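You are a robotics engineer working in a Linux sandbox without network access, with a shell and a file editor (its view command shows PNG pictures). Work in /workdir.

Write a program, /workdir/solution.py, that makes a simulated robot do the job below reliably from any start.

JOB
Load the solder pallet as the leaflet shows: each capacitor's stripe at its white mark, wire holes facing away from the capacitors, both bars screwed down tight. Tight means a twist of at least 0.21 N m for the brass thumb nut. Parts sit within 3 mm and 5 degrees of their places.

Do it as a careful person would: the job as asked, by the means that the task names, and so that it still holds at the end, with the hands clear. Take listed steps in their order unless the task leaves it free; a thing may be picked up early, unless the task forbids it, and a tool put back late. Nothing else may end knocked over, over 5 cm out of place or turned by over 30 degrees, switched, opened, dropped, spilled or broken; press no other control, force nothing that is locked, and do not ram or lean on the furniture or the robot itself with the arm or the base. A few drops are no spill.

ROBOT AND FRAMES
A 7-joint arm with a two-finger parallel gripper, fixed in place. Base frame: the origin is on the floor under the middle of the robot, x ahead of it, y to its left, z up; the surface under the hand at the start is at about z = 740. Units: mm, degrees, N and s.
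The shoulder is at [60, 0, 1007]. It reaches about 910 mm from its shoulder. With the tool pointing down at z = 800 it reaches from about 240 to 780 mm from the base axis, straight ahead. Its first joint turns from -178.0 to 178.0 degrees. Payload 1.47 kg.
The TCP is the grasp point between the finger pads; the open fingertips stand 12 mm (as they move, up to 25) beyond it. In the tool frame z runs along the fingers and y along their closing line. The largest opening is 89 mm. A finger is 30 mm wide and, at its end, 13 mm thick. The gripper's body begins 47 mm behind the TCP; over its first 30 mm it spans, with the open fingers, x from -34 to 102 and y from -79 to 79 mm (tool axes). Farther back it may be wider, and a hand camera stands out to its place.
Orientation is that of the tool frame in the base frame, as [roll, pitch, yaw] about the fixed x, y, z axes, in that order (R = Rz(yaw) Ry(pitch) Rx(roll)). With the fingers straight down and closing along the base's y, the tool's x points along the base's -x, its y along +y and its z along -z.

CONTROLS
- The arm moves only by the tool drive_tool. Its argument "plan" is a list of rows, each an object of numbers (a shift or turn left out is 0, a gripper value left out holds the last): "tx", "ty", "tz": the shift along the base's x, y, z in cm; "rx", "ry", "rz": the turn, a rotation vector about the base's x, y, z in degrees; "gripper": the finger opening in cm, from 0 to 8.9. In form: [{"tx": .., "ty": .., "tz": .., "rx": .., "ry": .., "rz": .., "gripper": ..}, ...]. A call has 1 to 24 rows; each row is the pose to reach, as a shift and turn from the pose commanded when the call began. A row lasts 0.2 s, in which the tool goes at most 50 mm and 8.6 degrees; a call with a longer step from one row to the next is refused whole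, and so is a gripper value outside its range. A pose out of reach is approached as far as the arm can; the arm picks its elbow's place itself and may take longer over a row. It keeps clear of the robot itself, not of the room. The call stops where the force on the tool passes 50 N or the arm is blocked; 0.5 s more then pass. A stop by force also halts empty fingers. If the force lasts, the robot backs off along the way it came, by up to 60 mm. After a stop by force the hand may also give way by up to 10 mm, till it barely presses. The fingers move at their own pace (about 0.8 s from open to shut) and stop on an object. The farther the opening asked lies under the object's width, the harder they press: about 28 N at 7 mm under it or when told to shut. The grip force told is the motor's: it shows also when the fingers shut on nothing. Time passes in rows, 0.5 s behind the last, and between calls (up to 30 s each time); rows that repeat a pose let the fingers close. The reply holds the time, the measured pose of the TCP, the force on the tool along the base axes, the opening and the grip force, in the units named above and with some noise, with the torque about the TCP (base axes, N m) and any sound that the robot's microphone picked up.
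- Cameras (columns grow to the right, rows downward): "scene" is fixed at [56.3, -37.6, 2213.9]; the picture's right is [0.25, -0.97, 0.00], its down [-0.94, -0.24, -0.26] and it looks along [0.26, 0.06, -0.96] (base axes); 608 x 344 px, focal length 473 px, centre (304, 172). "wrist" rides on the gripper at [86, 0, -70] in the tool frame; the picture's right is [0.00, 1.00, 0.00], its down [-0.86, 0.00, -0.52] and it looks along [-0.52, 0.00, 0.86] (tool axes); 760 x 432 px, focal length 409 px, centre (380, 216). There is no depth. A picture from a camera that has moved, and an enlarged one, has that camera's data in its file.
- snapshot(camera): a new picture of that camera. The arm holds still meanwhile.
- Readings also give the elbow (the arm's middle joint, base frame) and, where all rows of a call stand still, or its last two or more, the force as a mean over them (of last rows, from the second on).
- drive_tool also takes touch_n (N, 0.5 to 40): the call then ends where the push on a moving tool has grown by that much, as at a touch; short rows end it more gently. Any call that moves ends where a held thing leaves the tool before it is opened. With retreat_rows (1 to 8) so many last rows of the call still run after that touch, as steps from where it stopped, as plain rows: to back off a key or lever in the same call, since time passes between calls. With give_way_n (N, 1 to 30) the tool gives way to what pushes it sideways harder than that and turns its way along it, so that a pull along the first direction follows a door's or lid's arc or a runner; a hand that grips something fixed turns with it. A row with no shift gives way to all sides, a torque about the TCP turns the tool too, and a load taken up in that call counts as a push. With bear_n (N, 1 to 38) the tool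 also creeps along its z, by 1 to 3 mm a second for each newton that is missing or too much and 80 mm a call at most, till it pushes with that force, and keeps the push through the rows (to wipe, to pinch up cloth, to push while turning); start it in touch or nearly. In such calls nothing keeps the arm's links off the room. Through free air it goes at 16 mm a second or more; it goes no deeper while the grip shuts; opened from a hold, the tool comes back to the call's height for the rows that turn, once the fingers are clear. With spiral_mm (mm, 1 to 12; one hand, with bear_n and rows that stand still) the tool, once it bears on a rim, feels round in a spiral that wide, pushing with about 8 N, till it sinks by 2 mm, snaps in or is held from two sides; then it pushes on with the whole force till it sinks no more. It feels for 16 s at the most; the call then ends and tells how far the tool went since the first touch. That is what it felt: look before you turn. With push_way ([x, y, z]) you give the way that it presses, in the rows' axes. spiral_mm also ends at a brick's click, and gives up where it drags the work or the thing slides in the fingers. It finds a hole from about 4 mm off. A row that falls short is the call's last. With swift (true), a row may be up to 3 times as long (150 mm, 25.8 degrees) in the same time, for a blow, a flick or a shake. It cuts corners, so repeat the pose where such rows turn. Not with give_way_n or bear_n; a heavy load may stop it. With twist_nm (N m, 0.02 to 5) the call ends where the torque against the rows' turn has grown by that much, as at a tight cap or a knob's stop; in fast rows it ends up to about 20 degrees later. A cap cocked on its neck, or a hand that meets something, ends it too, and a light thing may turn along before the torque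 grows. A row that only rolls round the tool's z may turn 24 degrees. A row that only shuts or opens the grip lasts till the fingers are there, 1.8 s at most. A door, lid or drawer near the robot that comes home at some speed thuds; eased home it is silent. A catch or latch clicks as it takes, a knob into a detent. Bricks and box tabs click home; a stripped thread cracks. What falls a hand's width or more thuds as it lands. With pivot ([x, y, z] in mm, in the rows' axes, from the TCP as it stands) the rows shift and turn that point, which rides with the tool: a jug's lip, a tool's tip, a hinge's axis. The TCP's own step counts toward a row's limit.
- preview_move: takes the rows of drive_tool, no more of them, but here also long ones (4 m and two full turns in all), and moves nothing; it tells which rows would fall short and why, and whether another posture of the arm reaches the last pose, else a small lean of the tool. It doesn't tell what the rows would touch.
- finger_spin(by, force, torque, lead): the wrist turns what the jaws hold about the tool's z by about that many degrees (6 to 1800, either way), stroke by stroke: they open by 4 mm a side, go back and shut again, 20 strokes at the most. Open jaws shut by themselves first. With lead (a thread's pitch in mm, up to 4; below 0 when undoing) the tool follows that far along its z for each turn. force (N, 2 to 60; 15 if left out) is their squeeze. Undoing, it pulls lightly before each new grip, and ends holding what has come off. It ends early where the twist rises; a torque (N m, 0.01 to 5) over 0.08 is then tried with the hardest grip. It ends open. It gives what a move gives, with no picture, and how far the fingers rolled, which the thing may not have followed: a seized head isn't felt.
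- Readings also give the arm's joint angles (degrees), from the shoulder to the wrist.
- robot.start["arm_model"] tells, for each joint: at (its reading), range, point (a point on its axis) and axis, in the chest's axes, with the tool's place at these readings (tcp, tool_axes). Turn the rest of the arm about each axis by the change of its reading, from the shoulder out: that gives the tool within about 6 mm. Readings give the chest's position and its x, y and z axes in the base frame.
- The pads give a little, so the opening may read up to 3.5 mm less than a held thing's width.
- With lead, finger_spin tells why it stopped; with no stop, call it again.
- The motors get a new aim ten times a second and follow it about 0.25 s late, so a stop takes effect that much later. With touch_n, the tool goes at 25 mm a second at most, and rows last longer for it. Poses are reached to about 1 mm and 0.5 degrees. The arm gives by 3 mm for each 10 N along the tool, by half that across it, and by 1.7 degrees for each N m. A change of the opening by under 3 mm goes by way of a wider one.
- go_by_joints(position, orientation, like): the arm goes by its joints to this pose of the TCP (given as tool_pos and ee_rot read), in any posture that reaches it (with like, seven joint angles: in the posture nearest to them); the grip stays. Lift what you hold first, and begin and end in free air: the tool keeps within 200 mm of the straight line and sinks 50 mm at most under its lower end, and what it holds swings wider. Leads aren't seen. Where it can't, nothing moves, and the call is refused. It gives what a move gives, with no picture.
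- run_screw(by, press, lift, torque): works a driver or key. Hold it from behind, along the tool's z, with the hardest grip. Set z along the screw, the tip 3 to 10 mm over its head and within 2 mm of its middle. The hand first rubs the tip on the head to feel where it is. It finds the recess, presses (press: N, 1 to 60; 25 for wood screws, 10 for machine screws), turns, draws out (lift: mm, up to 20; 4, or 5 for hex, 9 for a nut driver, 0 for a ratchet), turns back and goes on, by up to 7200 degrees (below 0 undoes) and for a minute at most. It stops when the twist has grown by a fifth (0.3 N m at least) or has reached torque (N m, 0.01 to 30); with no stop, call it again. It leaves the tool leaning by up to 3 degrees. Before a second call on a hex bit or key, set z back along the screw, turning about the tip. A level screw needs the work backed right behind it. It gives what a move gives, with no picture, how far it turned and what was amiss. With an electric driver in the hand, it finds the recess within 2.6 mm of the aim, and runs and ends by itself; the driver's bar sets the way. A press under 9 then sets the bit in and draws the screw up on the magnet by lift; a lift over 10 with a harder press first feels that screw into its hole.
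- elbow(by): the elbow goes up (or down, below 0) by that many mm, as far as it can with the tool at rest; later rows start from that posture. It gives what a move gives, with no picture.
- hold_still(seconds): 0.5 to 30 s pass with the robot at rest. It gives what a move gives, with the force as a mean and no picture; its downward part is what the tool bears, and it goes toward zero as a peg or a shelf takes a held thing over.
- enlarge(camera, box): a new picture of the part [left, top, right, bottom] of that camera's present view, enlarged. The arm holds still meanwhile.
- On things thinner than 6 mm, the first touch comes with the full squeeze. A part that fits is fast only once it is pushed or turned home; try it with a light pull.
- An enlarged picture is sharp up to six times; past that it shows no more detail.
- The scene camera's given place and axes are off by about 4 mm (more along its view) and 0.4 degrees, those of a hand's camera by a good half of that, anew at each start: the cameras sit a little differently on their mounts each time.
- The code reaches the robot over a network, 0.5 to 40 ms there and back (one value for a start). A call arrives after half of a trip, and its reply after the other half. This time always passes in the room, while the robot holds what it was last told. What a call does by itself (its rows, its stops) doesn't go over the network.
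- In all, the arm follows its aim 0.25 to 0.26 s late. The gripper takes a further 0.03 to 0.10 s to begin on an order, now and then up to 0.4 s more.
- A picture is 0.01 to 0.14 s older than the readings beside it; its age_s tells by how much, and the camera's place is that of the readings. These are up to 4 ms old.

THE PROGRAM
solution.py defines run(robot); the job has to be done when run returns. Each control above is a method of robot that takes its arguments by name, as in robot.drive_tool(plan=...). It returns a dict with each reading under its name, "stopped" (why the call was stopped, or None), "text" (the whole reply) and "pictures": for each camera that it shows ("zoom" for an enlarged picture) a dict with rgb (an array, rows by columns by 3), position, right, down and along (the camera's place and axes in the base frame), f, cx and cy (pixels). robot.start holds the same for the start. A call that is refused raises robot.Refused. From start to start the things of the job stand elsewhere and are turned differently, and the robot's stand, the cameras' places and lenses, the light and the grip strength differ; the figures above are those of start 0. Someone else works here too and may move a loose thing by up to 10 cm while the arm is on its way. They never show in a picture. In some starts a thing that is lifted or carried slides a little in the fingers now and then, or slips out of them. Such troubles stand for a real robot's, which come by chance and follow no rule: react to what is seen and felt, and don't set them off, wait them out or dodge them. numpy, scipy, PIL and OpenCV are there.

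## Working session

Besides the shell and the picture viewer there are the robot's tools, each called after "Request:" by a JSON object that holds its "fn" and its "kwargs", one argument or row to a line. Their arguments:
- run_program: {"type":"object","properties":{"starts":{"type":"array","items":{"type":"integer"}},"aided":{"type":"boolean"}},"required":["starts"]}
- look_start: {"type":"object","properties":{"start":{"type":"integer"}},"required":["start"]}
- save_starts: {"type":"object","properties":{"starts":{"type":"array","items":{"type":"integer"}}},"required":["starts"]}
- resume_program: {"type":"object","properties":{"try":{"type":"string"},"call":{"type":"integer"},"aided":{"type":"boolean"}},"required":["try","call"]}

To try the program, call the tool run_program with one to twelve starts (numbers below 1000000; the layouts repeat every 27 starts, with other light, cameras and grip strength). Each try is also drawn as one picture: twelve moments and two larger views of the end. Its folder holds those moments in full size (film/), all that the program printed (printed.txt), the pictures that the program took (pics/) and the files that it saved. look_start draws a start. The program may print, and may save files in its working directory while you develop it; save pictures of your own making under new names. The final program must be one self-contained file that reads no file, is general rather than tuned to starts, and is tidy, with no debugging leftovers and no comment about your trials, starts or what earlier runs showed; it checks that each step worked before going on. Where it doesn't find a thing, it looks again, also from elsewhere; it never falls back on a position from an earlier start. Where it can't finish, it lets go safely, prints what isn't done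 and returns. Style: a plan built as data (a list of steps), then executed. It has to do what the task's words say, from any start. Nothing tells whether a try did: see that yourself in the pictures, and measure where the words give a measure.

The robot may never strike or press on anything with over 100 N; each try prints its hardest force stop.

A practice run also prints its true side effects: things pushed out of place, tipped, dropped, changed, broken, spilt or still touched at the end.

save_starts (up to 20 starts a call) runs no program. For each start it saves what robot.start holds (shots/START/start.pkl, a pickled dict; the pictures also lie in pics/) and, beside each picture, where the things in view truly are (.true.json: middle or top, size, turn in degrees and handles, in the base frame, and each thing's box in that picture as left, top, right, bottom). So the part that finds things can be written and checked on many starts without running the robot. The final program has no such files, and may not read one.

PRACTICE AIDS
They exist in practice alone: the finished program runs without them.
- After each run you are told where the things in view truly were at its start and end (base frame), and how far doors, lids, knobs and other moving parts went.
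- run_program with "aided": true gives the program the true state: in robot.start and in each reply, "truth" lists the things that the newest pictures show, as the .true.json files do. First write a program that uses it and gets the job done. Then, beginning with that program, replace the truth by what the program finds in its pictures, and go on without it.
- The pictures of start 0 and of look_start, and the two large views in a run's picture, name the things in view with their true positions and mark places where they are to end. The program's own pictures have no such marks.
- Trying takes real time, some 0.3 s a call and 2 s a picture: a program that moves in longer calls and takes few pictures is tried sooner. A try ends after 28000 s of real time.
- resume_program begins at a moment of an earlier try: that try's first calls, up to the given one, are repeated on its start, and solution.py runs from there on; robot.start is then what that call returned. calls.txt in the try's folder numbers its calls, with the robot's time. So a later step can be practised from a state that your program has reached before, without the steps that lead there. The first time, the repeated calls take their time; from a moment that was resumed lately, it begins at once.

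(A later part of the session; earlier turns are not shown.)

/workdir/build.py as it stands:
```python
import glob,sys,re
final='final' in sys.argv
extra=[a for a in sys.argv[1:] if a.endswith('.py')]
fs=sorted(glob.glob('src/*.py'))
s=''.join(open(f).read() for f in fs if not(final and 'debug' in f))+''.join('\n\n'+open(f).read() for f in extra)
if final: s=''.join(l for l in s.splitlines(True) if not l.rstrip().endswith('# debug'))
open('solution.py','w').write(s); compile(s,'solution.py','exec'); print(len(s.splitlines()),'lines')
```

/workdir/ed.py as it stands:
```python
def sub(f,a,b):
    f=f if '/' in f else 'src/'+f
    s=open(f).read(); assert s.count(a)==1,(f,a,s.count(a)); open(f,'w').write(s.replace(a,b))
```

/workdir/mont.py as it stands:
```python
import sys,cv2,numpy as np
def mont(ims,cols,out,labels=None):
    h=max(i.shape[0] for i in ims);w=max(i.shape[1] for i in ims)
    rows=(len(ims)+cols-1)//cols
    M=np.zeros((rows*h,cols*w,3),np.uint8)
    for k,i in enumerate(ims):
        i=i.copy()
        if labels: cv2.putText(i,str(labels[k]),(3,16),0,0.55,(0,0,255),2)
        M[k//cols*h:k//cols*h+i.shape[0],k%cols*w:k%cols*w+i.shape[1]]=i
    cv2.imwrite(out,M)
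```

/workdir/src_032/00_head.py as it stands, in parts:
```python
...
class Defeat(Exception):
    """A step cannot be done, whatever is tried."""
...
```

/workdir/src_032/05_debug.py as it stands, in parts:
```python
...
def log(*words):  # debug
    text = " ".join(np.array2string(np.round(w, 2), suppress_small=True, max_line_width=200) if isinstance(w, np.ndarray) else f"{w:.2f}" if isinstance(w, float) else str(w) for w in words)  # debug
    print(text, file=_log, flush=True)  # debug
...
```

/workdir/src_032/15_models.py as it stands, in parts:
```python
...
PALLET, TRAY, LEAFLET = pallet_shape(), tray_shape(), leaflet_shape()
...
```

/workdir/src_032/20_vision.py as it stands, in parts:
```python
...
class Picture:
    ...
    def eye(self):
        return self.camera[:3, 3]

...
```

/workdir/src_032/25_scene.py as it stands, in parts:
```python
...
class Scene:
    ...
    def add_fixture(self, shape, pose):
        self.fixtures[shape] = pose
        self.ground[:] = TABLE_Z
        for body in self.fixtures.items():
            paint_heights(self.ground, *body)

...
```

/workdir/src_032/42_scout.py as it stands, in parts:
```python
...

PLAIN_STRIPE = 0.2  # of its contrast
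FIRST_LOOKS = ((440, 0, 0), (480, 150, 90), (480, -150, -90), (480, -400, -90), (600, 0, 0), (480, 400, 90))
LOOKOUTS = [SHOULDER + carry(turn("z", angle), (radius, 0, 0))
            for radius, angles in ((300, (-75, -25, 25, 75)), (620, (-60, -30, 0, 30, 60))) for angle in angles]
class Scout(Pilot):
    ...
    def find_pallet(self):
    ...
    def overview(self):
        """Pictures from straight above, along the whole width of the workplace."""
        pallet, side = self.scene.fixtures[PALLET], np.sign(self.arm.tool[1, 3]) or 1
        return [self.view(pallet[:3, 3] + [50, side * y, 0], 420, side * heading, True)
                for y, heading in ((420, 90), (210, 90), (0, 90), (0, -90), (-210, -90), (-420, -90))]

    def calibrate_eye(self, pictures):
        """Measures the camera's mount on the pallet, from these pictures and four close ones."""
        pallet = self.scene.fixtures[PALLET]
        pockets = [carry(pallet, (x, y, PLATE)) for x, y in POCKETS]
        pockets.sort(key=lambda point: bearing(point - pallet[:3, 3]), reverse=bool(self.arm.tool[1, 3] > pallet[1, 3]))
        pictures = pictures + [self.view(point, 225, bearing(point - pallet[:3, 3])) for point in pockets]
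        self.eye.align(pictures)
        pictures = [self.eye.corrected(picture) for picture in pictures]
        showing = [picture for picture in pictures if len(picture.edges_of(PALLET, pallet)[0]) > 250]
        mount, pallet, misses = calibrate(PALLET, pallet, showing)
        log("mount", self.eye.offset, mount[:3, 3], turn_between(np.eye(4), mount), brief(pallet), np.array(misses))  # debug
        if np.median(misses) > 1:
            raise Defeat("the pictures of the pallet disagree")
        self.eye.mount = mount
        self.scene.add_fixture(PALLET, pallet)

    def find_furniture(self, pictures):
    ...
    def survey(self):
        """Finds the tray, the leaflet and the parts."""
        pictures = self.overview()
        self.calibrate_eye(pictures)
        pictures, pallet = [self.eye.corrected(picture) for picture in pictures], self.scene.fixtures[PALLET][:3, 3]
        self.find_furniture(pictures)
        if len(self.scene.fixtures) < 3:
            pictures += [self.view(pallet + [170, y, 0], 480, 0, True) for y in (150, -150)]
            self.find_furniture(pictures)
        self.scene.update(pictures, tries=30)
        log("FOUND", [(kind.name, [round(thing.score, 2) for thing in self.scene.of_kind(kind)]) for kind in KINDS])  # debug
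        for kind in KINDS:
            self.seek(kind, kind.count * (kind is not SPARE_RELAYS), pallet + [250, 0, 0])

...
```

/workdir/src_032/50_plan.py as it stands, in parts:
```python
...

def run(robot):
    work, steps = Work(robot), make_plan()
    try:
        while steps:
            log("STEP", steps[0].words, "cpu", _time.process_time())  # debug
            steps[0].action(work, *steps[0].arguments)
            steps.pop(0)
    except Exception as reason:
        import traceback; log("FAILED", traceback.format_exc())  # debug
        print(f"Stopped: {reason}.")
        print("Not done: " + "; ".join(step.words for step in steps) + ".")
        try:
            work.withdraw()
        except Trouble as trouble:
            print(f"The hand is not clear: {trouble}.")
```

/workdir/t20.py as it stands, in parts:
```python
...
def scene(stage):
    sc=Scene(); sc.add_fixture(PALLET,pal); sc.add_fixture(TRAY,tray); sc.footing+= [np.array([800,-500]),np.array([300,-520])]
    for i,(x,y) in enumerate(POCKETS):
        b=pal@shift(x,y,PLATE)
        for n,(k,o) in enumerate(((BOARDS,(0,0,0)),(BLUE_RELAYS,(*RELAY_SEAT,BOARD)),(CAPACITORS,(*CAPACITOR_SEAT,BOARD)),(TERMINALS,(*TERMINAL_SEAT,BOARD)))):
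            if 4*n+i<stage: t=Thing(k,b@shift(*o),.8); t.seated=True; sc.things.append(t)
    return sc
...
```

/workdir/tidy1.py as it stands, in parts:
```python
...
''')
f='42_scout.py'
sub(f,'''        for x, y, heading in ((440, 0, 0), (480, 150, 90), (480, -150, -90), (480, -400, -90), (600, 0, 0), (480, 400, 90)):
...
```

```bash
cd /workdir && mv src/20_vision.py.new src/20_vision.py && grep -n "class Trouble" -B2 -A8 src/*.py | head -30; python - <<'E'
from ed import sub
sub('42_scout.py','''    def calibrate_eye(self, pictures):
        """Measures the camera's mount on the pallet, from these pictures and four close ones."""
''','''    def calibrate_eye(self, pictures):
        """Measures the camera's mount on the pallet, from these pictures and four close ones; gives their miss."""
''')
sub('42_scout.py','''        if np.median(misses) > 1:
            raise Defeat("the pictures of the pallet disagree")
        self.eye.mount = mount
        self.scene.add_fixture(PALLET, pallet)
''','''        if np.median(misses) < CALIBRATION_MM[-1]:
            self.eye.mount = self.eye.mount @ mount
            self.scene.add_fixture(PALLET, pallet)
        return np.median(misses)
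''')
sub('42_scout.py','''        pictures = self.overview()
        self.calibrate_eye(pictures)
''','''        for tolerance in CALIBRATION_MM:
            pictures = self.overview()
            if self.calibrate_eye(pictures) < tolerance:
                break
            self.find_pallet()
        else:
            raise Defeat("the pictures of the pallet disagree")
''')
sub('42_scout.py','''PLAIN_STRIPE = 0.2  # of its contrast
''','''PLAIN_STRIPE = 0.2  # of its contrast
CALIBRATION_MM = (0.5, 0.7, 1.0)  # how far the pictures of the pallet may disagree, at each attempt
''')
sub('50_plan.py','''def run(robot):
''','''def carry_out(step, work):
    """Does a step; after a passing trouble it is begun anew, twice at most."""
    for _ in range(2):
        with suppress(Trouble):
            return step.action(work, *step.arguments)
        log("STEP ANEW")  # debug
    return step.action(work, *step.arguments)


def run(robot):
''')
sub('50_plan.py','''            steps[0].action(work, *steps[0].arguments)
''','''            carry_out(steps[0], work)
''')
E
cat src/35_grasp.py
```

```text
src/00_head.py-21-
src/00_head.py-22-
src/00_head.py:23:class Trouble(Exception):
src/00_head.py-24-    """A move did not work out; the message tells what was seen or felt."""
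src/00_head.py-25-
src/00_head.py-26-
src/00_head.py-27-class Defeat(Exception):
src/00_head.py-28-    """A step cannot be done, whatever is tried."""
src/00_head.py-29-
src/00_head.py-30-
src/00_head.py-31-# ---------------------------------------------------------------- poses


# ---------------------------------------------------------------- choosing how to take hold

SPARE_OPENING, HEADROOM, MOST_LEAN = 8.0, 1.2, 61.0
DETOUR, AWKWARD = 5.0, 17.0  # the cost of setting a part down on the way; a cost at which a second detour pays
MARGINS = ((0, 9.0), (1.5, 4.0), (3, 1.5), (5, 0.5), (8, 0.0))  # free room round the hand, and its cost

# Families of grasps: the hand's slants in the pads' plane and its tilts across it, the fingertips' depths and offsets.
PLAIN = ((0,), (0,), (2, 0, -2.5, -5), (0, -5, 5))
SLANTED = (range(-180, 180, 10), (0,), (2, 0, -2.5, -5), range(-10, 11, 5))
MAKESHIFT = (range(-180, 180, 15), (0, -6, 6, -10, 10), (2, 0, -2, -4.5, -7, -10), range(-20, 21, 4))

Grasp = namedtuple("Grasp", "tool entry width cost")  # the tool in the part's frame: holding it, and before shutting
Move = namedtuple("Move", "cost grasp goal")


@lru_cache(64)
def hand_points(width, gap):
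    """Points on the hand (tool frame), opened to gap and as long as when it has shut on width."""
    tip, points = fingertip(width), [patch(34, 0, 136, 158, -47, 16, 18)]
    for side in (-1, 1):
        points.append(patch(0, side * (gap / 2 + 6.8), 30.5, 13.6, tip, 8, 4))
        points += [patch(0, side * (gap / 2 + 6.8), 30.5, 13.6, tip - back, 2, 3) for back in range(6, 42, 6)]
        points += [patch(0, side * (gap / 2 + 13.6), 15, 0, tip - back, 3, 1) for back in range(8, 42, 8)]
        points.append(patch(0, side * (gap / 2 + 25), 36, 26, tip - 42, 6, 5))
    points += [patch(32, 0, 165, 158, z, 2, 6) for z in (-77, -120)]
    points += [circle(0, 0, 62, z, 10) for z in (-160, -210, -260)]
    return np.vstack(points)


def is_plain(tool):
    """Whether the tool points straight down, well within the arm's reach."""
    return lean_of(tool) > 175 and 260 < radius_of(tool[:3, 3]) < 680


def grasps_of(thing, slants, tilts, depths, asides):
    """The ways to hold a part as it lies, in which both pads get a bite on it."""
    kind, grasps, up = thing.kind, [], thing.pose[2, :3]
    for rank, (angle, width) in enumerate(kind.grips):
        closing = shift(z=width / 2) @ turn("x", 90) if angle is None else shift(*kind.middle) @ turn("z", angle - 90)
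        face = carry(closing @ turn("x", 90), patch(0, 0, 40, 40, 0, 81, 81))
        to_pad = (width / 2 - 0.5) * closing[:3, 1]
        face = face[kind.shape.contains(face - to_pad) & kind.shape.contains(face + to_pad)]
        for flip, slant, tilt in product((0, 180), slants, tilts):
            frame = closing @ turn("y", slant) @ turn("x", 180) @ turn("z", flip)
            tilted = turned_about(frame, frame[:3, 3], tilt * unit(np.cross(frame[:3, 1], up)))
            if 180 - lean_of(thing.pose @ tilted) > MOST_LEAN:
                continue
            x, _, z = carry(inverse(frame), face).T
            for depth, aside in product(depths, asides):
                bite = np.minimum(depth - z - width / 2 * abs(np.radians(tilt)), 15 - abs(x - aside)).max()
                cost = (0.5 * (2 - depth) + 0.25 * abs(aside) + 0.4 * abs(tilt) + max(0, 6 - bite)
                        + (0.3 * rank if kind.period else 0) + 2 * (angle is None))
                if bite >= 3:
                    offset = shift(aside, 0, depth - fingertip(width))
                    grasps.append(Grasp(frame @ offset, tilted @ offset, width, cost))
    return grasps


class Room:
    """How much room the hand has among the things, judged by a map of heights."""

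    def __init__(self, heights):
        self.heights = heights
        discs = [cv2.getStructuringElement(cv2.MORPH_ELLIPSE, (int(2 * margin) | 1,) * 2) for margin, _ in MARGINS]
        self.grown = [cv2.dilate(heights, disc) + HEADROOM for disc in discs]

    def crowding(self, poses, points):
        """For each pose, the cost of the room that is left round the points; infinite where they touch."""
        placed = np.einsum("nij,kj->nki", poses[:, :3, :3], points) + poses[:, None, :3, 3]
        costs, left = np.full(len(poses), np.inf), np.arange(len(poses))
        for grown, (_, cost) in zip(self.grown, MARGINS):
            left = left[(placed[left, :, 2] > heights_at(grown, placed[left])).all(1)]
            costs[left] = cost
        return costs

    def costs(self, tools, widths):
        """What it costs to open or shut the fingers at each tool pose, by lean, the arm's strain and room."""
        tools, widths = np.reshape(tools, (-1, 4, 4)), np.array(widths)
        lean = np.degrees(np.arccos(np.clip(-tools[:, 2, 2], -1, 1)))
        strains = np.maximum(strain(tools), strain(shift(z=40) @ tools))
        costs = np.where(lean < MOST_LEAN, (lean / 25) ** 2 + strains, np.inf)
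        for width in set(widths):
            some = np.flatnonzero((widths == width) & np.isfinite(costs))
            for chunk in np.array_split(some, len(some) // 500 + 1):
                costs[chunk] += self.crowding(tools[chunk], hand_points(width, width + SPARE_OPENING))
        return costs


def free_spots(scene, room, kind):
    """Bare places on the table, well away from its edges, for a part to be set down: (spot, cost)."""
    radius = float(np.linalg.norm((kind.shape.vertices - kind.shape.middle)[:, :2], axis=1).max())
    spots = patch(500, 0, 600, 1200, TABLE_Z, 61, 121)
    bare = heights_at(cv2.distanceTransform((room.heights < TABLE_Z + 0.5).astype(np.uint8), cv2.DIST_L2, 3), spots)
    inside, out = scene.inland(spots), np.linalg.norm((spots - SHOULDER)[:, :2], axis=1)
    costs = (np.interp(bare - radius, (-25, 10, 60), (3, 1, 0)) + np.interp(inside, (30, 70, 120, 180), (9, 3, 1, 0))
             + (abs(out - 480) / 170) ** 2)
    costs[(bare < min(radius, 50) + 6) | (inside < 30) | (out > 680) | (out < 260)] = np.inf
    chosen = []
    while len(chosen) < 5 and np.isfinite(costs.min()):
        chosen.append((spots[costs.argmin()], costs.min()))
        costs[np.linalg.norm(spots - chosen[-1][0], axis=1) < 70] = np.inf
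    return [(spot, cost - chosen[0][1]) for spot, cost in chosen]


def by_cost(moves, extra=0.0):
    return sorted((move._replace(cost=move.cost + extra) for move in moves), key=lambda move: move.cost)


def moves_to(goals, grasps, room):
    """Each grasp with each goal that leaves the hand room, the best first."""
    moves, tools = [], np.reshape([grasp.tool for grasp in grasps], (-1, 4, 4))
    for goal, extra in goals:
        costs = room.costs(goal @ tools, [grasp.width for grasp in grasps])
        moves += [Move(grasp.cost + cost + extra, grasp, goal) for grasp, cost in zip(grasps, costs) if cost < np.inf]
    return by_cost(moves)


def moves_to_table(scene, room, kind, rests, grasps):
    """Moves that leave a part on a free spot, lying in one of these ways, its top rather away from the robot."""
    spots, moves = free_spots(scene, room, kind), []
    for rest in rests:
        lying, promising = resting(kind.shape, rest, 0, np.zeros(3)), []
        for grasp in grasps:
            tool, hand = lying @ grasp.tool, hand_points(grasp.width, grasp.width + SPARE_OPENING)
            lean = 180 - lean_of(tool)
            if lean < MOST_LEAN and carry(tool, hand)[:, 2].min() > HEADROOM:
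                promising.append(Move(grasp.cost + (lean / 25) ** 2, grasp, lying))
        goals = [(resting(kind.shape, rest, yaw, spot), cost) for spot, cost in spots for yaw in range(0, 360, 30)]
        goals = [(goal, extra + 4 * max(0, -goal[:3, 2] @ outward(goal[:3, 3]))) for goal, extra in goals
                 if room.crowding(shift(z=2) @ goal[None], kind.shape.points[::2])[0] <= 0.5]
        moves += moves_to(goals, [move.grasp for move in by_cost(promising)[:160]], room)
    return by_cost(moves)


def tipping_into(kind, rests):
    """Tilted poses from which a part drops into one of these rests by itself."""
    tilts = product("y", (-52, 52)) if kind is BARS else product("xy", (-15, 15))
    return [turn(axis, angle) @ rest for axis, angle in tilts for rest in rests]


def moves_for(scene, thing, seats, tool):
    """Ways to move a part, in falling order of worth: to its seat, upright onto the table, or at least free."""
    kind, seats, heights = thing.kind, [(seat, 0) for seat in seats], scene.heights(without=thing)
    paint_heights(heights, kind.shape, thing.pose, up_to=kind.shape.deck)
    room = Room(heights)

    @lru_cache
    def possible(family):
        grasps = grasps_of(thing, *family)
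        tools = thing.pose @ np.reshape([grasp.entry for grasp in grasps], (-1, 4, 4))
        turning = np.arccos(((np.einsum("nij,ij->n", tools[:, :3, :3], tool[:3, :3]) - 1) / 2).clip(-1, 1))
        costs = room.costs(tools, [grasp.width for grasp in grasps]) + 0.3 * turning
        return [grasp._replace(cost=grasp.cost + cost) for grasp, cost in zip(grasps, costs) if np.isfinite(cost)]

    def via_table(rests, family, extra=0.0):
        return by_cost(moves_to_table(scene, room, kind, rests, possible(family)), extra)

    if lean_of(thing.pose) < 3:
        seating = moves_to(seats, grasps_of(thing, *PLAIN), room)
        if seating:
            direct, detour = moves_to(seats, possible(PLAIN), room), seating[0].cost + DETOUR
            yield from (move for move in direct if move.cost < detour + 1)
            yield from by_cost(direct + via_table([UPRIGHT], SLANTED, detour))
            yield from via_table([UPRIGHT], MAKESHIFT)
        return
    on_side = [rest @ turn("z", angle) for rest in kind.rests if abs(rest[2, 2]) < 0.5
               for angle in range(0, 360, 360 if kind.period else 90)]
    for family in (SLANTED, MAKESHIFT):
        raising = via_table([UPRIGHT], family)
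        yield from (move for move in raising if move.cost < AWKWARD - DETOUR)
        raising = by_cost(raising + via_table(tipping_into(kind, [UPRIGHT]), family, 3))
        yield from (move for move in raising if move.cost < AWKWARD)
        yield from by_cost(raising + via_table([] if thing.laid else on_side, family, AWKWARD - DETOUR))
    for rests, family in product((on_side, tipping_into(kind, on_side), [OVERTURNED]), (SLANTED, MAKESHIFT)):
        yield from via_table(rests, family)
```

```bash
cd /workdir && python build.py && python chk.py | grep -v "unused local"
```

```text
2202 lines
unused {'run', '_pickle'}
unused methods set()
```

Request:
{"fn": "run_program", "kwargs": {
  "starts": [232,236,242,243,244,245,247,248,249,250,251,252]
}}

```text
start 232: the program ran to its end; ended at 1447 s after 699 calls; force stops 0; side effects: none; picture: runs/040_start232/film.png
truly, at the start (base frame, mm): small circuit board middle [338.0, -393.0, 753.0], turned -93.0 degrees; small circuit board middle [324.0, -220.0, 753.0], turned -91.0 degrees; small circuit board middle [444.0, -404.0, 753.0], turned -90.0 degrees; small circuit board middle [432.0, -249.0, 753.0], turned -98.0 degrees; blue power relay middle [280.0, 452.0, 755.0], turned -23.0 degrees; blue power relay middle [653.0, 429.0, 755.0], turned 120.0 degrees; black power relay middle [401.0, 384.0, 767.0], turned -180.0 degrees; black power relay middle [671.0, 277.0, 755.0], turned -30.0 degrees; capacitor middle [527.0, 262.0, 767.0], turned -142.0 degrees; capacitor middle [492.0, 311.0, 767.0], turned -125.0 degrees; capacitor middle [460.0, 256.0, 767.0], turned -115.0 degrees; capacitor middle [358.0, 223.0, 767.0], turned -76.0 degrees; terminal block middle [497.0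, 447.0, 750.0], turned 176.0 degrees; terminal block middle [581.0, -33.0, 750.0], turned 118.0 degrees; terminal block middle [268.0, 363.0, 750.0], turned -147.0 degrees; terminal block middle [289.0, 231.0, 750.0], turned 129.0 degrees
truly, at the end (base frame, mm): small circuit board middle [371.0, 90.0, 764.0], turned -90.0 degrees; small circuit board middle [483.0, 89.0, 764.0], turned -90.0 degrees; small circuit board middle [371.0, -50.0, 764.0], turned -90.0 degrees; small circuit board middle [483.0, -49.0, 764.0], turned -90.0 degrees; blue power relay middle [483.0, 126.0, 768.0], turned 90.0 degrees; blue power relay middle [483.0, -11.0, 768.0], turned -90.0 degrees; black power relay middle [372.0, -12.0, 768.0], turned 90.0 degrees; black power relay middle [371.0, 128.0, 768.0], turned 90.0 degrees; capacitor middle [389.0, 50.0, 768.0], turned -90.0 degrees; capacitor middle [390.0, -89.0, 768.0], turned -90.0 degrees; capacitor middle [501.0, -88.0, 768.0], turned -90.0 degrees; capacitor middle [501.0, 50.0, 768.0], turned -90.0 degrees; terminal block middle [346.0, -89.0, 763.0], turned -90.0 degrees; terminal block middle [457.0, 49.0, 763.0], turned -90.0 degrees; terminal block middle [346.0, 51.0, 763.0], turned -90.0 degrees; terminal block middle [458.0, -88.0, 763.0], turned -90.0 degrees

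start 236: the program ran to its end; ended at 1323 s after 624 calls; force stops 0; side effects: none; picture: runs/040_start236/film.png
truly, at the start (base frame, mm): small circuit board middle [366.0, -356.0, 753.0], turned -82.0 degrees; small circuit board middle [376.0, -173.0, 753.0], turned -79.0 degrees; small circuit board middle [485.0, -332.0, 753.0], turned -96.0 degrees; small circuit board middle [491.0, -164.0, 753.0], turned -88.0 degrees; blue power relay middle [454.0, 509.0, 755.0], turned 17.0 degrees; blue power relay middle [622.0, 414.0, 767.0], turned -85.0 degrees; black power relay middle [713.0, 433.0, 755.0], turned -156.0 degrees; black power relay middle [628.0, 494.0, 755.0], turned 63.0 degrees; capacitor middle [594.0, 278.0, 767.0], turned 43.0 degrees; capacitor middle [559.0, 352.0, 767.0], turned -124.0 degrees; capacitor middle [405.0, 417.0, 767.0], turned 65.0 degrees; capacitor middle [345.0, 426.0, 755.0], turned 124.0 degrees; terminal block middle [318.0, 319.0, 750.0], turned -55.0 degrees; terminal block middle [434.0, 332.0, 762.0], turned -89.0 degrees; terminal block middle [657.0, 33.0, 750.0], turned 33.0 degrees; terminal block middle [692.0, 515.0, 750.0], turned -54.0 degrees
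truly, at the end (base frame, mm): small circuit board middle [421.0, 2.0, 764.0], turned -90.0 degrees; small circuit board middle [533.0, 1.0, 764.0], turned -90.0 degrees; small circuit board middle [421.0, 140.0, 764.0], turned -90.0 degrees; small circuit board middle [533.0, 139.0, 764.0], turned -90.0 degrees; blue power relay middle [534.0, 39.0, 768.0], turned 90.0 degrees; blue power relay middle [534.0, 177.0, 768.0], turned 90.0 degrees; black power relay middle [421.0, 178.0, 768.0], turned 90.0 degrees; black power relay middle [422.0, 39.0, 768.0], turned -90.0 degrees; capacitor middle [552.0, 100.0, 768.0], turned -90.0 degrees; capacitor middle [552.0, -39.0, 768.0], turned -90.0 degrees; capacitor middle [439.0, 101.0, 768.0], turned -91.0 degrees; capacitor middle [439.0, -37.0, 768.0], turned -91.0 degrees; terminal block middle [396.0, 101.0, 763.0], turned -90.0 degrees; terminal block middle [508.0, -39.0, 763.0], turned -90.0 degrees; terminal block middle [508.0, 100.0, 763.0], turned -90.0 degrees; terminal block middle [397.0, -37.0, 763.0], turned -90.0 degrees

start 242: the program ran to its end; ended at 1479 s after 703 calls; force stops 0; side effects: none; picture: runs/040_start242/film.png
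truly, at the start (base frame, mm): small circuit board middle [386.0, -449.0, 753.0], turned -94.0 degrees; small circuit board middle [377.0, -280.0, 753.0], turned -90.0 degrees; small circuit board middle [497.0, -450.0, 753.0], turned -91.0 degrees; small circuit board middle [482.0, -262.0, 753.0], turned -84.0 degrees; blue power relay middle [306.0, 185.0, 755.0], turned -81.0 degrees; blue power relay middle [683.0, 383.0, 755.0], turned -105.0 degrees; black power relay middle [565.0, 415.0, 755.0], turned 169.0 degrees; black power relay middle [485.0, 413.0, 755.0], turned 57.0 degrees; capacitor middle [628.0, 203.0, 767.0], turned 175.0 degrees; capacitor middle [490.0, 189.0, 767.0], turned 83.0 degrees; capacitor middle [437.0, 245.0, 767.0], turned -30.0 degrees; capacitor middle [378.0, 242.0, 767.0], turned -81.0 degrees; terminal block middle [514.0, 253.0, 762.0], turned -20.0 degrees; terminal block middle [563.0, 200.0, 762.0], turned -40.0 degrees; terminal block middle [365.0, 342.0, 762.0], turned -142.0 degrees; terminal block middle [620.0, 398.0, 750.0], turned -159.0 degrees
truly, at the end (base frame, mm): small circuit board middle [421.0, -99.0, 764.0], turned -90.0 degrees; small circuit board middle [533.0, -99.0, 764.0], turned -90.0 degrees; small circuit board middle [421.0, 39.0, 764.0], turned -90.0 degrees; small circuit board middle [532.0, 38.0, 764.0], turned -90.0 degrees; blue power relay middle [533.0, 76.0, 768.0], turned 90.0 degrees; blue power relay middle [533.0, -60.0, 768.0], turned 90.0 degrees; black power relay middle [421.0, -61.0, 768.0], turned -90.0 degrees; black power relay middle [421.0, 78.0, 768.0], turned -90.0 degrees; capacitor middle [439.0, 1.0, 768.0], turned -90.0 degrees; capacitor middle [551.0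, -1.0, 768.0], turned -89.0 degrees; capacitor middle [552.0, -137.0, 768.0], turned -90.0 degrees; capacitor middle [440.0, -138.0, 768.0], turned -90.0 degrees; terminal block middle [509.0, -138.0, 763.0], turned -90.0 degrees; terminal block middle [508.0, -1.0, 763.0], turned -90.0 degrees; terminal block middle [396.0, 0.0, 763.0], turned -90.0 degrees; terminal block middle [397.0, -138.0, 763.0], turned -90.0 degrees

start 243: the program ran to its end; ended at 1283 s after 606 calls; force stops 0; side effects: none; picture: runs/040_start243/film.png
truly, at the start (base frame, mm): small circuit board middle [371.0, -371.0, 753.0], turned -74.0 degrees; small circuit board middle [401.0, -216.0, 753.0], turned -98.0 degrees; small circuit board middle [497.0, -423.0, 753.0], turned -99.0 degrees; small circuit board middle [511.0, -223.0, 753.0], turned 86.0 degrees; blue power relay middle [669.0, 437.0, 755.0], turned 100.0 degrees; blue power relay middle [405.0, 469.0, 755.0], turned -66.0 degrees; black power relay middle [319.0, 387.0, 755.0], turned -26.0 degrees; black power relay middle [451.0, 306.0, 767.0], turned 33.0 degrees; capacitor middle [597.0, 303.0, 767.0], turned -70.0 degrees; capacitor middle [577.0, 220.0, 767.0], turned -147.0 degrees; capacitor middle [518.0, 290.0, 767.0], turned 82.0 degrees; capacitor middle [368.0, 243.0, 767.0], turned -49.0 degrees; terminal block middle [478.0, 471.0, 750.0], turned -164.0 degrees; terminal block middle [642.0, -7.0, 750.0], turned 77.0 degrees; terminal block middle [660.0, 41.0, 750.0], turned -140.0 degrees; terminal block middle [544.0, 473.0, 750.0], turned -173.0 degrees
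truly, at the end (base frame, mm): small circuit board middle [421.0, 90.0, 764.0], turned -90.0 degrees; small circuit board middle [533.0, -49.0, 764.0], turned -90.0 degrees; small circuit board middle [421.0, -49.0, 764.0], turned -90.0 degrees; small circuit board middle [533.0, 90.0, 764.0], turned -90.0 degrees; blue power relay middle [534.0, -11.0, 768.0], turned -90.0 degrees; blue power relay middle [533.0, 127.0, 768.0], turned 90.0 degrees; black power relay middle [421.0, -11.0, 768.0], turned 90.0 degrees; black power relay middle [421.0, 127.0, 768.0], turned -90.0 degrees; capacitor middle [439.0, -89.0, 768.0], turned -90.0 degrees; capacitor middle [551.0, 51.0, 768.0], turned -91.0 degrees; capacitor middle [439.0, 51.0, 768.0], turned -90.0 degrees; capacitor middle [552.0, -88.0, 768.0], turned -90.0 degrees; terminal block middle [396.0, 51.0, 763.0], turned -90.0 degrees; terminal block middle [508.0, 51.0, 763.0], turned -91.0 degrees; terminal block middle [509.0, -88.0, 763.0], turned -90.0 degrees; terminal block middle [396.0, -89.0, 763.0], turned -90.0 degrees

start 244: the program ran to its end; ended at 1423 s after 729 calls; force stops 0; side effects: none; picture: runs/040_start244/film.png
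truly, at the start (base frame, mm): small circuit board middle [414.0, -513.0, 753.0], turned 101.0 degrees; small circuit board middle [422.0, -289.0, 753.0], turned -97.0 degrees; small circuit board middle [528.0, -436.0, 753.0], turned 93.0 degrees; small circuit board middle [848.0, -340.0, 753.0], turned -95.0 degrees; blue power relay middle [363.0, 358.0, 755.0], turned -5.0 degrees; blue power relay middle [513.0, 433.0, 755.0], turned 125.0 degrees; black power relay middle [665.0, 431.0, 755.0], turned -154.0 degrees; black power relay middle [668.0, 349.0, 767.0], turned 80.0 degrees; capacitor middle [760.0, 327.0, 755.0], turned -116.0 degrees; capacitor middle [576.0, 263.0, 767.0], turned -127.0 degrees; capacitor middle [507.0, 343.0, 767.0], turned 88.0 degrees; capacitor middle [487.0, 278.0, 767.0], turned -155.0 degrees; terminal block middle [695.0, 48.0, 750.0], turned -170.0 degrees; terminal block middle [458.0, 358.0, 762.0], turned -151.0 degrees; terminal block middle [706.0, 112.0, 750.0], turned -53.0 degrees; terminal block middle [744.0, -65.0, 750.0], turned 59.0 degrees
truly, at the end (base frame, mm): small circuit board middle [471.0, -99.0, 764.0], turned -90.0 degrees; small circuit board middle [584.0, 39.0, 764.0], turned -90.0 degrees; small circuit board middle [583.0, -99.0, 764.0], turned -90.0 degrees; small circuit board middle [470.0, 40.0, 764.0], turned -90.0 degrees; blue power relay middle [584.0, 77.0, 768.0], turned -90.0 degrees; blue power relay middle [584.0, -61.0, 768.0], turned -90.0 degrees; black power relay middle [472.0, -61.0, 768.0], turned 90.0 degrees; black power relay middle [471.0, 78.0, 768.0], turned -90.0 degrees; capacitor middle [490.0, -139.0, 768.0], turned -90.0 degrees; capacitor middle [602.0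, 0.0, 768.0], turned -90.0 degrees; capacitor middle [488.0, 1.0, 768.0], turned -91.0 degrees; capacitor middle [602.0, -139.0, 768.0], turned -90.0 degrees; terminal block middle [558.0, 0.0, 763.0], turned -90.0 degrees; terminal block middle [447.0, -139.0, 763.0], turned -90.0 degrees; terminal block middle [445.0, 1.0, 763.0], turned -90.0 degrees; terminal block middle [559.0, -138.0, 763.0], turned -90.0 degrees

start 245: the program ran to its end; ended at 1424 s after 719 calls; force stops 0; side effects: none; picture: runs/040_start245/film.png
truly, at the start (base frame, mm): small circuit board middle [427.0, -498.0, 753.0], turned -104.0 degrees; small circuit board middle [551.0, -259.0, 753.0], turned -93.0 degrees; small circuit board middle [431.0, -293.0, 753.0], turned -89.0 degrees; small circuit board middle [772.0, -338.0, 753.0], turned -175.0 degrees; blue power relay middle [708.0, 123.0, 755.0], turned 44.0 degrees; blue power relay middle [575.0, 195.0, 767.0], turned 131.0 degrees; black power relay middle [449.0, 407.0, 755.0], turned 121.0 degrees; black power relay middle [593.0, 406.0, 755.0], turned 35.0 degrees; capacitor middle [741.0, 335.0, 755.0], turned -46.0 degrees; capacitor middle [631.0, 265.0, 767.0], turned 97.0 degrees; capacitor middle [529.0, 281.0, 767.0], turned 83.0 degrees; capacitor middle [448.0, 259.0, 767.0], turned -55.0 degrees; terminal block middle [750.0, 224.0, 750.0], turned 127.0 degrees; terminal block middle [439.0, 142.0, 750.0], turned -180.0 degrees; terminal block middle [677.0, 260.0, 762.0], turned 174.0 degrees; terminal block middle [783.0, 342.0, 750.0], turned -61.0 degrees
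truly, at the end (base frame, mm): small circuit board middle [471.0, -100.0, 764.0], turned -90.0 degrees; small circuit board middle [583.0, 39.0, 764.0], turned -90.0 degrees; small circuit board middle [582.0, -99.0, 764.0], turned -90.0 degrees; small circuit board middle [471.0, 39.0, 764.0], turned -90.0 degrees; blue power relay middle [582.0, -61.0, 768.0], turned -90.0 degrees; blue power relay middle [583.0, 77.0, 768.0], turned -91.0 degrees; black power relay middle [471.0, -62.0, 768.0], turned -90.0 degrees; black power relay middle [470.0, 76.0, 768.0], turned -90.0 degrees; capacitor middle [490.0, -139.0, 768.0], turned -89.0 degrees; capacitor middle [489.0, 0.0, 768.0], turned -90.0 degrees; capacitor middle [600.0, -138.0, 768.0], turned -89.0 degrees; capacitor middle [601.0, 0.0, 768.0], turned -90.0 degrees; terminal block middle [446.0, 0.0, 763.0], turned -90.0 degrees; terminal block middle [558.0, 0.0, 763.0], turned -90.0 degrees; terminal block middle [557.0, -139.0, 763.0], turned -90.0 degrees; terminal block middle [446.0, -139.0, 763.0], turned -90.0 degrees

start 247: the program ran to its end; ended at 1309 s after 605 calls; force stops 0; side effects: none; picture: runs/040_start247/film.png
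truly, at the start (base frame, mm): small circuit board middle [411.0, -403.0, 753.0], turned 79.0 degrees; small circuit board middle [720.0, -482.0, 753.0], turned 94.0 degrees; small circuit board middle [540.0, -414.0, 753.0], turned -81.0 degrees; small circuit board middle [532.0, -261.0, 753.0], turned -87.0 degrees; blue power relay middle [586.0, 394.0, 755.0], turned -169.0 degrees; blue power relay middle [485.0, 424.0, 755.0], turned 169.0 degrees; black power relay middle [381.0, 309.0, 755.0], turned 4.0 degrees; black power relay middle [701.0, 409.0, 755.0], turned -175.0 degrees; capacitor middle [700.0, 227.0, 767.0], turned -31.0 degrees; capacitor middle [592.0, 177.0, 767.0], turned -129.0 degrees; capacitor middle [574.0, 235.0, 767.0], turned -174.0 degrees; capacitor middle [514.0, 177.0, 767.0], turned -1.0 degrees; terminal block middle [395.0, 174.0, 750.0], turned -11.0 degrees; terminal block middle [488.0, 310.0, 762.0], turned 120.0 degrees; terminal block middle [654.0, 397.0, 750.0], turned 56.0 degrees; terminal block middle [477.0, 184.0, 762.0], turned 11.0 degrees
truly, at the end (base frame, mm): small circuit board middle [471.0, 39.0, 764.0], turned -90.0 degrees; small circuit board middle [471.0, -99.0, 764.0], turned -91.0 degrees; small circuit board middle [583.0, -99.0, 764.0], turned -90.0 degrees; small circuit board middle [584.0, 39.0, 764.0], turned -90.0 degrees; blue power relay middle [584.0, 76.0, 768.0], turned 90.0 degrees; blue power relay middle [583.0, -61.0, 768.0], turned -90.0 degrees; black power relay middle [471.0, 77.0, 768.0], turned 90.0 degrees; black power relay middle [472.0, -60.0, 768.0], turned 89.0 degrees; capacitor middle [488.0, -138.0, 768.0], turned -91.0 degrees; capacitor middle [601.0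, -138.0, 768.0], turned -90.0 degrees; capacitor middle [488.0, 0.0, 768.0], turned -90.0 degrees; capacitor middle [602.0, 0.0, 768.0], turned -90.0 degrees; terminal block middle [559.0, -138.0, 763.0], turned -90.0 degrees; terminal block middle [446.0, 1.0, 763.0], turned -90.0 degrees; terminal block middle [445.0, -137.0, 763.0], turned -90.0 degrees; terminal block middle [559.0, 0.0, 763.0], turned -90.0 degrees

start 248: the program ran to its end; ended at 1443 s after 700 calls; force stops 0; side effects: none; picture: runs/040_start248/film.png
truly, at the start (base frame, mm): small circuit board middle [369.0, -529.0, 753.0], turned 77.0 degrees; small circuit board middle [382.0, -331.0, 753.0], turned -95.0 degrees; small circuit board middle [505.0, -479.0, 753.0], turned -94.0 degrees; small circuit board middle [496.0, -328.0, 753.0], turned -93.0 degrees; blue power relay middle [605.0, 360.0, 755.0], turned -114.0 degrees; blue power relay middle [733.0, 292.0, 755.0], turned -17.0 degrees; black power relay middle [432.0, 346.0, 755.0], turned 163.0 degrees; black power relay middle [708.0, 220.0, 755.0], turned 84.0 degrees; capacitor middle [597.0, 201.0, 767.0], turned -70.0 degrees; capacitor middle [543.0, 131.0, 767.0], turned -94.0 degrees; capacitor middle [439.0, 122.0, 767.0], turned -48.0 degrees; capacitor middle [329.0, 110.0, 755.0], turned 122.0 degrees; terminal block middle [341.0, 321.0, 750.0], turned 37.0 degrees; terminal block middle [386.0, 191.0, 762.0], turned 165.0 degrees; terminal block middle [649.0, 61.0, 750.0], turned 34.0 degrees; terminal block middle [384.0, 150.0, 762.0], turned -21.0 degrees
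truly, at the end (base frame, mm): small circuit board middle [420.0, -148.0, 764.0], turned -90.0 degrees; small circuit board middle [533.0, -149.0, 764.0], turned -90.0 degrees; small circuit board middle [421.0, -11.0, 764.0], turned -90.0 degrees; small circuit board middle [533.0, -11.0, 764.0], turned -89.0 degrees; blue power relay middle [533.0, -111.0, 768.0], turned 90.0 degrees; blue power relay middle [532.0, 27.0, 768.0], turned 91.0 degrees; black power relay middle [420.0, -110.0, 768.0], turned -90.0 degrees; black power relay middle [421.0, 27.0, 768.0], turned -90.0 degrees; capacitor middle [438.0, -187.0, 768.0], turned -90.0 degrees; capacitor middle [551.0, -188.0, 768.0], turned -90.0 degrees; capacitor middle [551.0, -50.0, 768.0], turned -90.0 degrees; capacitor middle [439.0, -50.0, 768.0], turned -91.0 degrees; terminal block middle [395.0, -187.0, 763.0], turned -90.0 degrees; terminal block middle [396.0, -50.0, 763.0], turned -90.0 degrees; terminal block middle [508.0, -51.0, 763.0], turned -89.0 degrees; terminal block middle [508.0, -188.0, 763.0], turned -90.0 degrees

start 249: the program ran to its end; ended at 1335 s after 667 calls; force stops 0; side effects: none; picture: runs/040_start249/film.png
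truly, at the start (base frame, mm): small circuit board middle [328.0, -293.0, 753.0], turned -85.0 degrees; small circuit board middle [330.0, -113.0, 753.0], turned -86.0 degrees; small circuit board middle [443.0, -278.0, 753.0], turned -101.0 degrees; small circuit board middle [443.0, -124.0, 753.0], turned -83.0 degrees; blue power relay middle [267.0, 462.0, 755.0], turned -34.0 degrees; blue power relay middle [616.0, 574.0, 755.0], turned 103.0 degrees; black power relay middle [337.0, 554.0, 755.0], turned -87.0 degrees; black power relay middle [673.0, 514.0, 755.0], turned 119.0 degrees; capacitor middle [574.0, 383.0, 767.0], turned -60.0 degrees; capacitor middle [481.0, 397.0, 767.0], turned -125.0 degrees; capacitor middle [420.0, 397.0, 767.0], turned -30.0 degrees; capacitor middle [325.0, 400.0, 767.0], turned -115.0 degrees; terminal block middle [261.0, 524.0, 750.0], turned -67.0 degrees; terminal block middle [532.0, 337.0, 762.0], turned 132.0 degrees; terminal block middle [664.0, 126.0, 750.0], turned -169.0 degrees; terminal block middle [687.0, 421.0, 750.0], turned -125.0 degrees
truly, at the end (base frame, mm): small circuit board middle [371.0, 51.0, 764.0], turned -90.0 degrees; small circuit board middle [483.0, 52.0, 764.0], turned -90.0 degrees; small circuit board middle [371.0, 189.0, 764.0], turned -90.0 degrees; small circuit board middle [484.0, 190.0, 764.0], turned -90.0 degrees; blue power relay middle [484.0, 228.0, 768.0], turned 90.0 degrees; blue power relay middle [482.0, 90.0, 768.0], turned -90.0 degrees; black power relay middle [370.0, 227.0, 768.0], turned 91.0 degrees; black power relay middle [371.0, 89.0, 768.0], turned -90.0 degrees; capacitor middle [390.0, 12.0, 768.0], turned -90.0 degrees; capacitor middle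 [500.0, 12.0, 768.0], turned -90.0 degrees; capacitor middle [502.0, 151.0, 768.0], turned -91.0 degrees; capacitor middle [390.0, 150.0, 768.0], turned -90.0 degrees; terminal block middle [347.0, 12.0, 763.0], turned -90.0 degrees; terminal block middle [458.0, 13.0, 763.0], turned -90.0 degrees; terminal block middle [459.0, 151.0, 763.0], turned -90.0 degrees; terminal block middle [346.0, 149.0, 763.0], turned -89.0 degrees

start 250: the program ran to its end; ended at 1275 s after 629 calls; force stops 0; side effects: none; picture: runs/040_start250/film.png
truly, at the start (base frame, mm): small circuit board middle [319.0, -483.0, 753.0], turned 93.0 degrees; small circuit board middle [323.0, -330.0, 753.0], turned -112.0 degrees; small circuit board middle [435.0, -602.0, 753.0], turned 102.0 degrees; small circuit board middle [453.0, -354.0, 753.0], turned -104.0 degrees; blue power relay middle [267.0, 57.0, 755.0], turned -177.0 degrees; blue power relay middle [536.0, 376.0, 755.0], turned 50.0 degrees; black power relay middle [381.0, 347.0, 755.0], turned -81.0 degrees; black power relay middle [663.0, 223.0, 755.0], turned 157.0 degrees; capacitor middle [573.0, 129.0, 767.0], turned 141.0 degrees; capacitor middle [492.0, 211.0, 767.0], turned -125.0 degrees; capacitor middle [418.0, 193.0, 767.0], turned 104.0 degrees; capacitor middle [322.0, 283.0, 767.0], turned 168.0 degrees; terminal block middle [503.0, 271.0, 762.0], turned -68.0 degrees; terminal block middle [363.0, 207.0, 762.0], turned 107.0 degrees; terminal block middle [655.0, 14.0, 750.0], turned -179.0 degrees; terminal block middle [485.0, 130.0, 762.0], turned 99.0 degrees
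truly, at the end (base frame, mm): small circuit board middle [371.0, -11.0, 764.0], turned -90.0 degrees; small circuit board middle [483.0, -11.0, 764.0], turned -90.0 degrees; small circuit board middle [371.0, -150.0, 764.0], turned -90.0 degrees; small circuit board middle [482.0, -149.0, 764.0], turned -90.0 degrees; blue power relay middle [483.0, 28.0, 768.0], turned 90.0 degrees; blue power relay middle [482.0, -111.0, 768.0], turned -90.0 degrees; black power relay middle [371.0, -112.0, 768.0], turned 90.0 degrees; black power relay middle [371.0, 27.0, 768.0], turned -90.0 degrees; capacitor middle [501.0, -49.0, 768.0], turned -90.0 degrees; capacitor middle [389.0, -50.0, 768.0], turned -90.0 degrees; capacitor middle [500.0, -187.0, 768.0], turned -91.0 degrees; capacitor middle [389.0, -189.0, 768.0], turned -90.0 degrees; terminal block middle [345.0, -189.0, 763.0], turned -90.0 degrees; terminal block middle [347.0, -49.0, 763.0], turned -90.0 degrees; terminal block middle [457.0, -188.0, 763.0], turned -90.0 degrees; terminal block middle [458.0, -50.0, 763.0], turned -90.0 degrees

start 251: the program ran to its end; ended at 1936 s after 951 calls; force stops 0; side effects: none; picture: runs/040_start251/film.png
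truly, at the start (base frame, mm): small circuit board middle [427.0, -483.0, 753.0], turned -112.0 degrees; small circuit board middle [424.0, -301.0, 753.0], turned -92.0 degrees; small circuit board middle [557.0, -442.0, 753.0], turned -96.0 degrees; small circuit board middle [533.0, -277.0, 753.0], turned -91.0 degrees; blue power relay middle [510.0, 431.0, 755.0], turned -20.0 degrees; blue power relay middle [391.0, 407.0, 755.0], turned -6.0 degrees; black power relay middle [497.0, 332.0, 767.0], turned 180.0 degrees; black power relay middle [776.0, 367.0, 755.0], turned 90.0 degrees; capacitor middle [717.0, 138.0, 755.0], turned 36.0 degrees; capacitor middle [604.0, 239.0, 767.0], turned -68.0 degrees; capacitor middle [525.0, 248.0, 767.0], turned -99.0 degrees; capacitor middle [448.0, 183.0, 767.0], turned 113.0 degrees; terminal block middle [684.0, 263.0, 762.0], turned 114.0 degrees; terminal block middle [688.0, 180.0, 762.0], turned 28.0 degrees; terminal block middle [568.0, 408.0, 750.0], turned -103.0 degrees; terminal block middle [707.0, -39.0, 750.0], turned 119.0 degrees
truly, at the end (base frame, mm): small circuit board middle [471.0, -99.0, 764.0], turned -90.0 degrees; small circuit board middle [583.0, -99.0, 764.0], turned -90.0 degrees; small circuit board middle [471.0, 39.0, 764.0], turned -90.0 degrees; small circuit board middle [583.0, 39.0, 764.0], turned -90.0 degrees; blue power relay middle [583.0, -60.0, 768.0], turned 89.0 degrees; blue power relay middle [583.0, 77.0, 768.0], turned 90.0 degrees; black power relay middle [471.0, 76.0, 768.0], turned 90.0 degrees; black power relay middle [471.0, -61.0, 768.0], turned -90.0 degrees; capacitor middle [600.0, -137.0, 768.0], turned -91.0 degrees; capacitor middle [489.0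, -138.0, 768.0], turned -89.0 degrees; capacitor middle [489.0, 0.0, 768.0], turned -90.0 degrees; capacitor middle [601.0, 0.0, 768.0], turned -89.0 degrees; terminal block middle [446.0, 0.0, 763.0], turned -90.0 degrees; terminal block middle [557.0, -137.0, 763.0], turned -90.0 degrees; terminal block middle [447.0, -138.0, 763.0], turned -90.0 degrees; terminal block middle [558.0, -1.0, 763.0], turned -90.0 degrees

start 252: the program ran to its end; ended at 1389 s after 656 calls; force stops 0; side effects: none; picture: runs/040_start252/film.png
truly, at the start (base frame, mm): small circuit board middle [431.0, -399.0, 753.0], turned -86.0 degrees; small circuit board middle [432.0, -242.0, 753.0], turned -93.0 degrees; small circuit board middle [533.0, -362.0, 753.0], turned -90.0 degrees; small circuit board middle [540.0, -217.0, 753.0], turned -93.0 degrees; blue power relay middle [440.0, 384.0, 767.0], turned -180.0 degrees; blue power relay middle [673.0, 391.0, 767.0], turned 85.0 degrees; black power relay middle [635.0, 451.0, 755.0], turned -116.0 degrees; black power relay middle [486.0, 477.0, 755.0], turned -23.0 degrees; capacitor middle [683.0, 171.0, 755.0], turned 30.0 degrees; capacitor middle [592.0, 311.0, 767.0], turned -125.0 degrees; capacitor middle [551.0, 298.0, 767.0], turned 2.0 degrees; capacitor middle [443.0, 294.0, 767.0], turned 96.0 degrees; terminal block middle [605.0, 237.0, 762.0], turned -134.0 degrees; terminal block middle [714.0, 442.0, 750.0], turned -30.0 degrees; terminal block middle [787.0, 275.0, 750.0], turned 129.0 degrees; terminal block middle [398.0, 445.0, 750.0], turned 66.0 degrees
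truly, at the end (base frame, mm): small circuit board middle [471.0, -49.0, 764.0], turned -90.0 degrees; small circuit board middle [583.0, -49.0, 764.0], turned -90.0 degrees; small circuit board middle [471.0, 89.0, 764.0], turned -90.0 degrees; small circuit board middle [583.0, 89.0, 764.0], turned -90.0 degrees; blue power relay middle [583.0, 127.0, 768.0], turned -90.0 degrees; blue power relay middle [584.0, -11.0, 768.0], turned -90.0 degrees; black power relay middle [471.0, 128.0, 768.0], turned 90.0 degrees; black power relay middle [472.0, -11.0, 768.0], turned 90.0 degrees; capacitor middle [602.0, 50.0, 768.0], turned -90.0 degrees; capacitor middle [490.0, -88.0, 768.0], turned -91.0 degrees; capacitor middle [602.0, -88.0, 768.0], turned -90.0 degrees; capacitor middle [489.0, 50.0, 768.0], turned -89.0 degrees; terminal block middle [559.0, 50.0, 763.0], turned -90.0 degrees; terminal block middle [447.0, -88.0, 763.0], turned -90.0 degrees; terminal block middle [559.0, -88.0, 763.0], turned -90.0 degrees; terminal block middle [446.0, 50.0, 763.0], turned -90.0 degrees
```

```bash
cd /workdir; cp -r src src_040; cat ends.py; python ends.py 040; for d in runs/040_*; do echo "== $d $(grep -c TROUBLE $d/log.txt) $(grep '^mount' $d/log.txt | sed 's/.*) //' | cut -c1-60)"; grep -E "TROUBLE|UNWIND|STEP ANEW|FAILED|UNREACHED|no way" $d/log.txt | sort | uniq -c | cut -c1-150; grep "^  nut" $d/log.txt | tr '\n' ' '; echo; done
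```

```text
# ends.py RUN: montage of the last wrist views
import sys,glob,cv2
from mont import mont
ds=sorted(glob.glob(f'runs/{sys.argv[1]}_start*'),key=lambda d:int(d.split('start')[1]))
ims=[cv2.imread(d+'/film.png')[618:980,640:1280] for d in ds]
mont(ims,3,'view/a.png',[d.split('start')[1] for d in ds])
== runs/040_start232 3 [0.09 0.15 0.15 0.29 0.1  0.08 0.07 0.09]
      1 TROUBLE the arm was stopped in row 12: the held thing left the tool; the commanded pose is now the measured one
      1 TROUBLE the arm was stopped in row 24: the held thing left the tool; the commanded pose is now the measured one
      1 TROUBLE the arm was stopped in row 7: the held thing left the tool; the commanded pose is now the measured one
  nut 0.94 [-0.03  0.15  0.72]   nut 0.93 [-0.05  0.11  0.87] 
== runs/040_start236 1 [0.26 0.16 0.19 0.2  0.24 0.26 0.18 0.13]
      1 TROUBLE the fingers did not shut on the blue relay
  nut 0.92 [-0.23  0.01  0.82]   nut 0.93 [-0.06  0.1   0.83] 
== runs/040_start242 3 [0.2  0.12 0.17 0.2  0.12 0.11 0.15 0.16]
      1 TROUBLE the arm was stopped in row 15: the held thing left the tool; the commanded pose is now the measured one
      1 TROUBLE the arm was stopped in row 2: the held thing left the tool; the commanded pose is now the measured one
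      1 TROUBLE the thumb nut is not where it was seen
  nut 0.93 [-0.06 -0.15  0.66]   nut 0.94 [-0.13 -0.05  0.63] 
== runs/040_start243 0 [0.15 0.17 0.23 0.33 0.1  0.2  0.32 0.14]
  nut 0.93 [-0.07 -0.17  0.48]   nut 0.93 [-0.06 -0.14  0.38] 
== runs/040_start244 2 [0.49 0.27 0.3  0.23 0.42 0.24 0.27 0.26]
      2 TROUBLE something is in the fingers' way at the bar
  nut 0.91 [-0.2  -0.06  0.76]   nut 0.93 [-0.02 -0.07  0.79] 
== runs/040_start245 1 [0.27 0.15 0.17 0.3  0.27 0.24 0.32 0.22]
      1 TROUBLE the terminal block is not where it was seen
  nut 0.92 [-0.03 -0.05  0.66]   nut 0.92 [-0.06 -0.02  0.73] 
== runs/040_start247 1 [0.21 0.15 0.24 0.14 0.17 0.18 0.15 0.33]
      1   UNREACHED 1 (752.0 -181.6 776.3 | -102.0 lean 0.1) (526.9 77.0 849.3 | 0.1 lean 0.2)
      1 TROUBLE the fingers did not shut on the board
  nut 0.92 [-0.06  0.2   0.85]   nut 0.94 [-0.06  0.14  1.06] 
== runs/040_start248 1 [0.17 0.24 0.27 0.26 0.25 0.15 0.19 0.22]
      1 TROUBLE the fingers did not shut on the terminal block
  nut 0.93 [0.12 0.06 0.98]   nut 0.91 [ 0.06 -0.12  1.06] 
== runs/040_start249 0 [0.22 0.33 0.33 0.34 0.26 0.18 0.14 0.31]
  nut 0.91 [-0.11 -0.02  0.79]   nut 0.93 [-0.15  0.18  0.73] 
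== runs/040_start250 0 [0.35 0.1  0.4  0.33 0.3  0.24 0.22 0.34]
  nut 0.92 [-0.05 -0.01  0.32]   nut 0.94 [-0.02 -0.01  0.44] 
== runs/040_start251 4 [0.28 0.34 0.2  0.19 0.19 0.06 0.09 0.17]
      4 TROUBLE the bar does not go into its place
  nut 0.91 [-0.02  0.26  0.71]   nut 0.93 [ 0.   -0.08  0.88] 
== runs/040_start252 1 [0.39 0.27 0.32 0.19 0.12 0.33 0.12 0.14]
      1 TROUBLE the arm was stopped in row 22: the held thing left the tool; the commanded pose is now the measured one
  nut 0.94 [-0.15 -0.04  0.83]   nut 0.92 [-0.12  0.12  0.84] 
```

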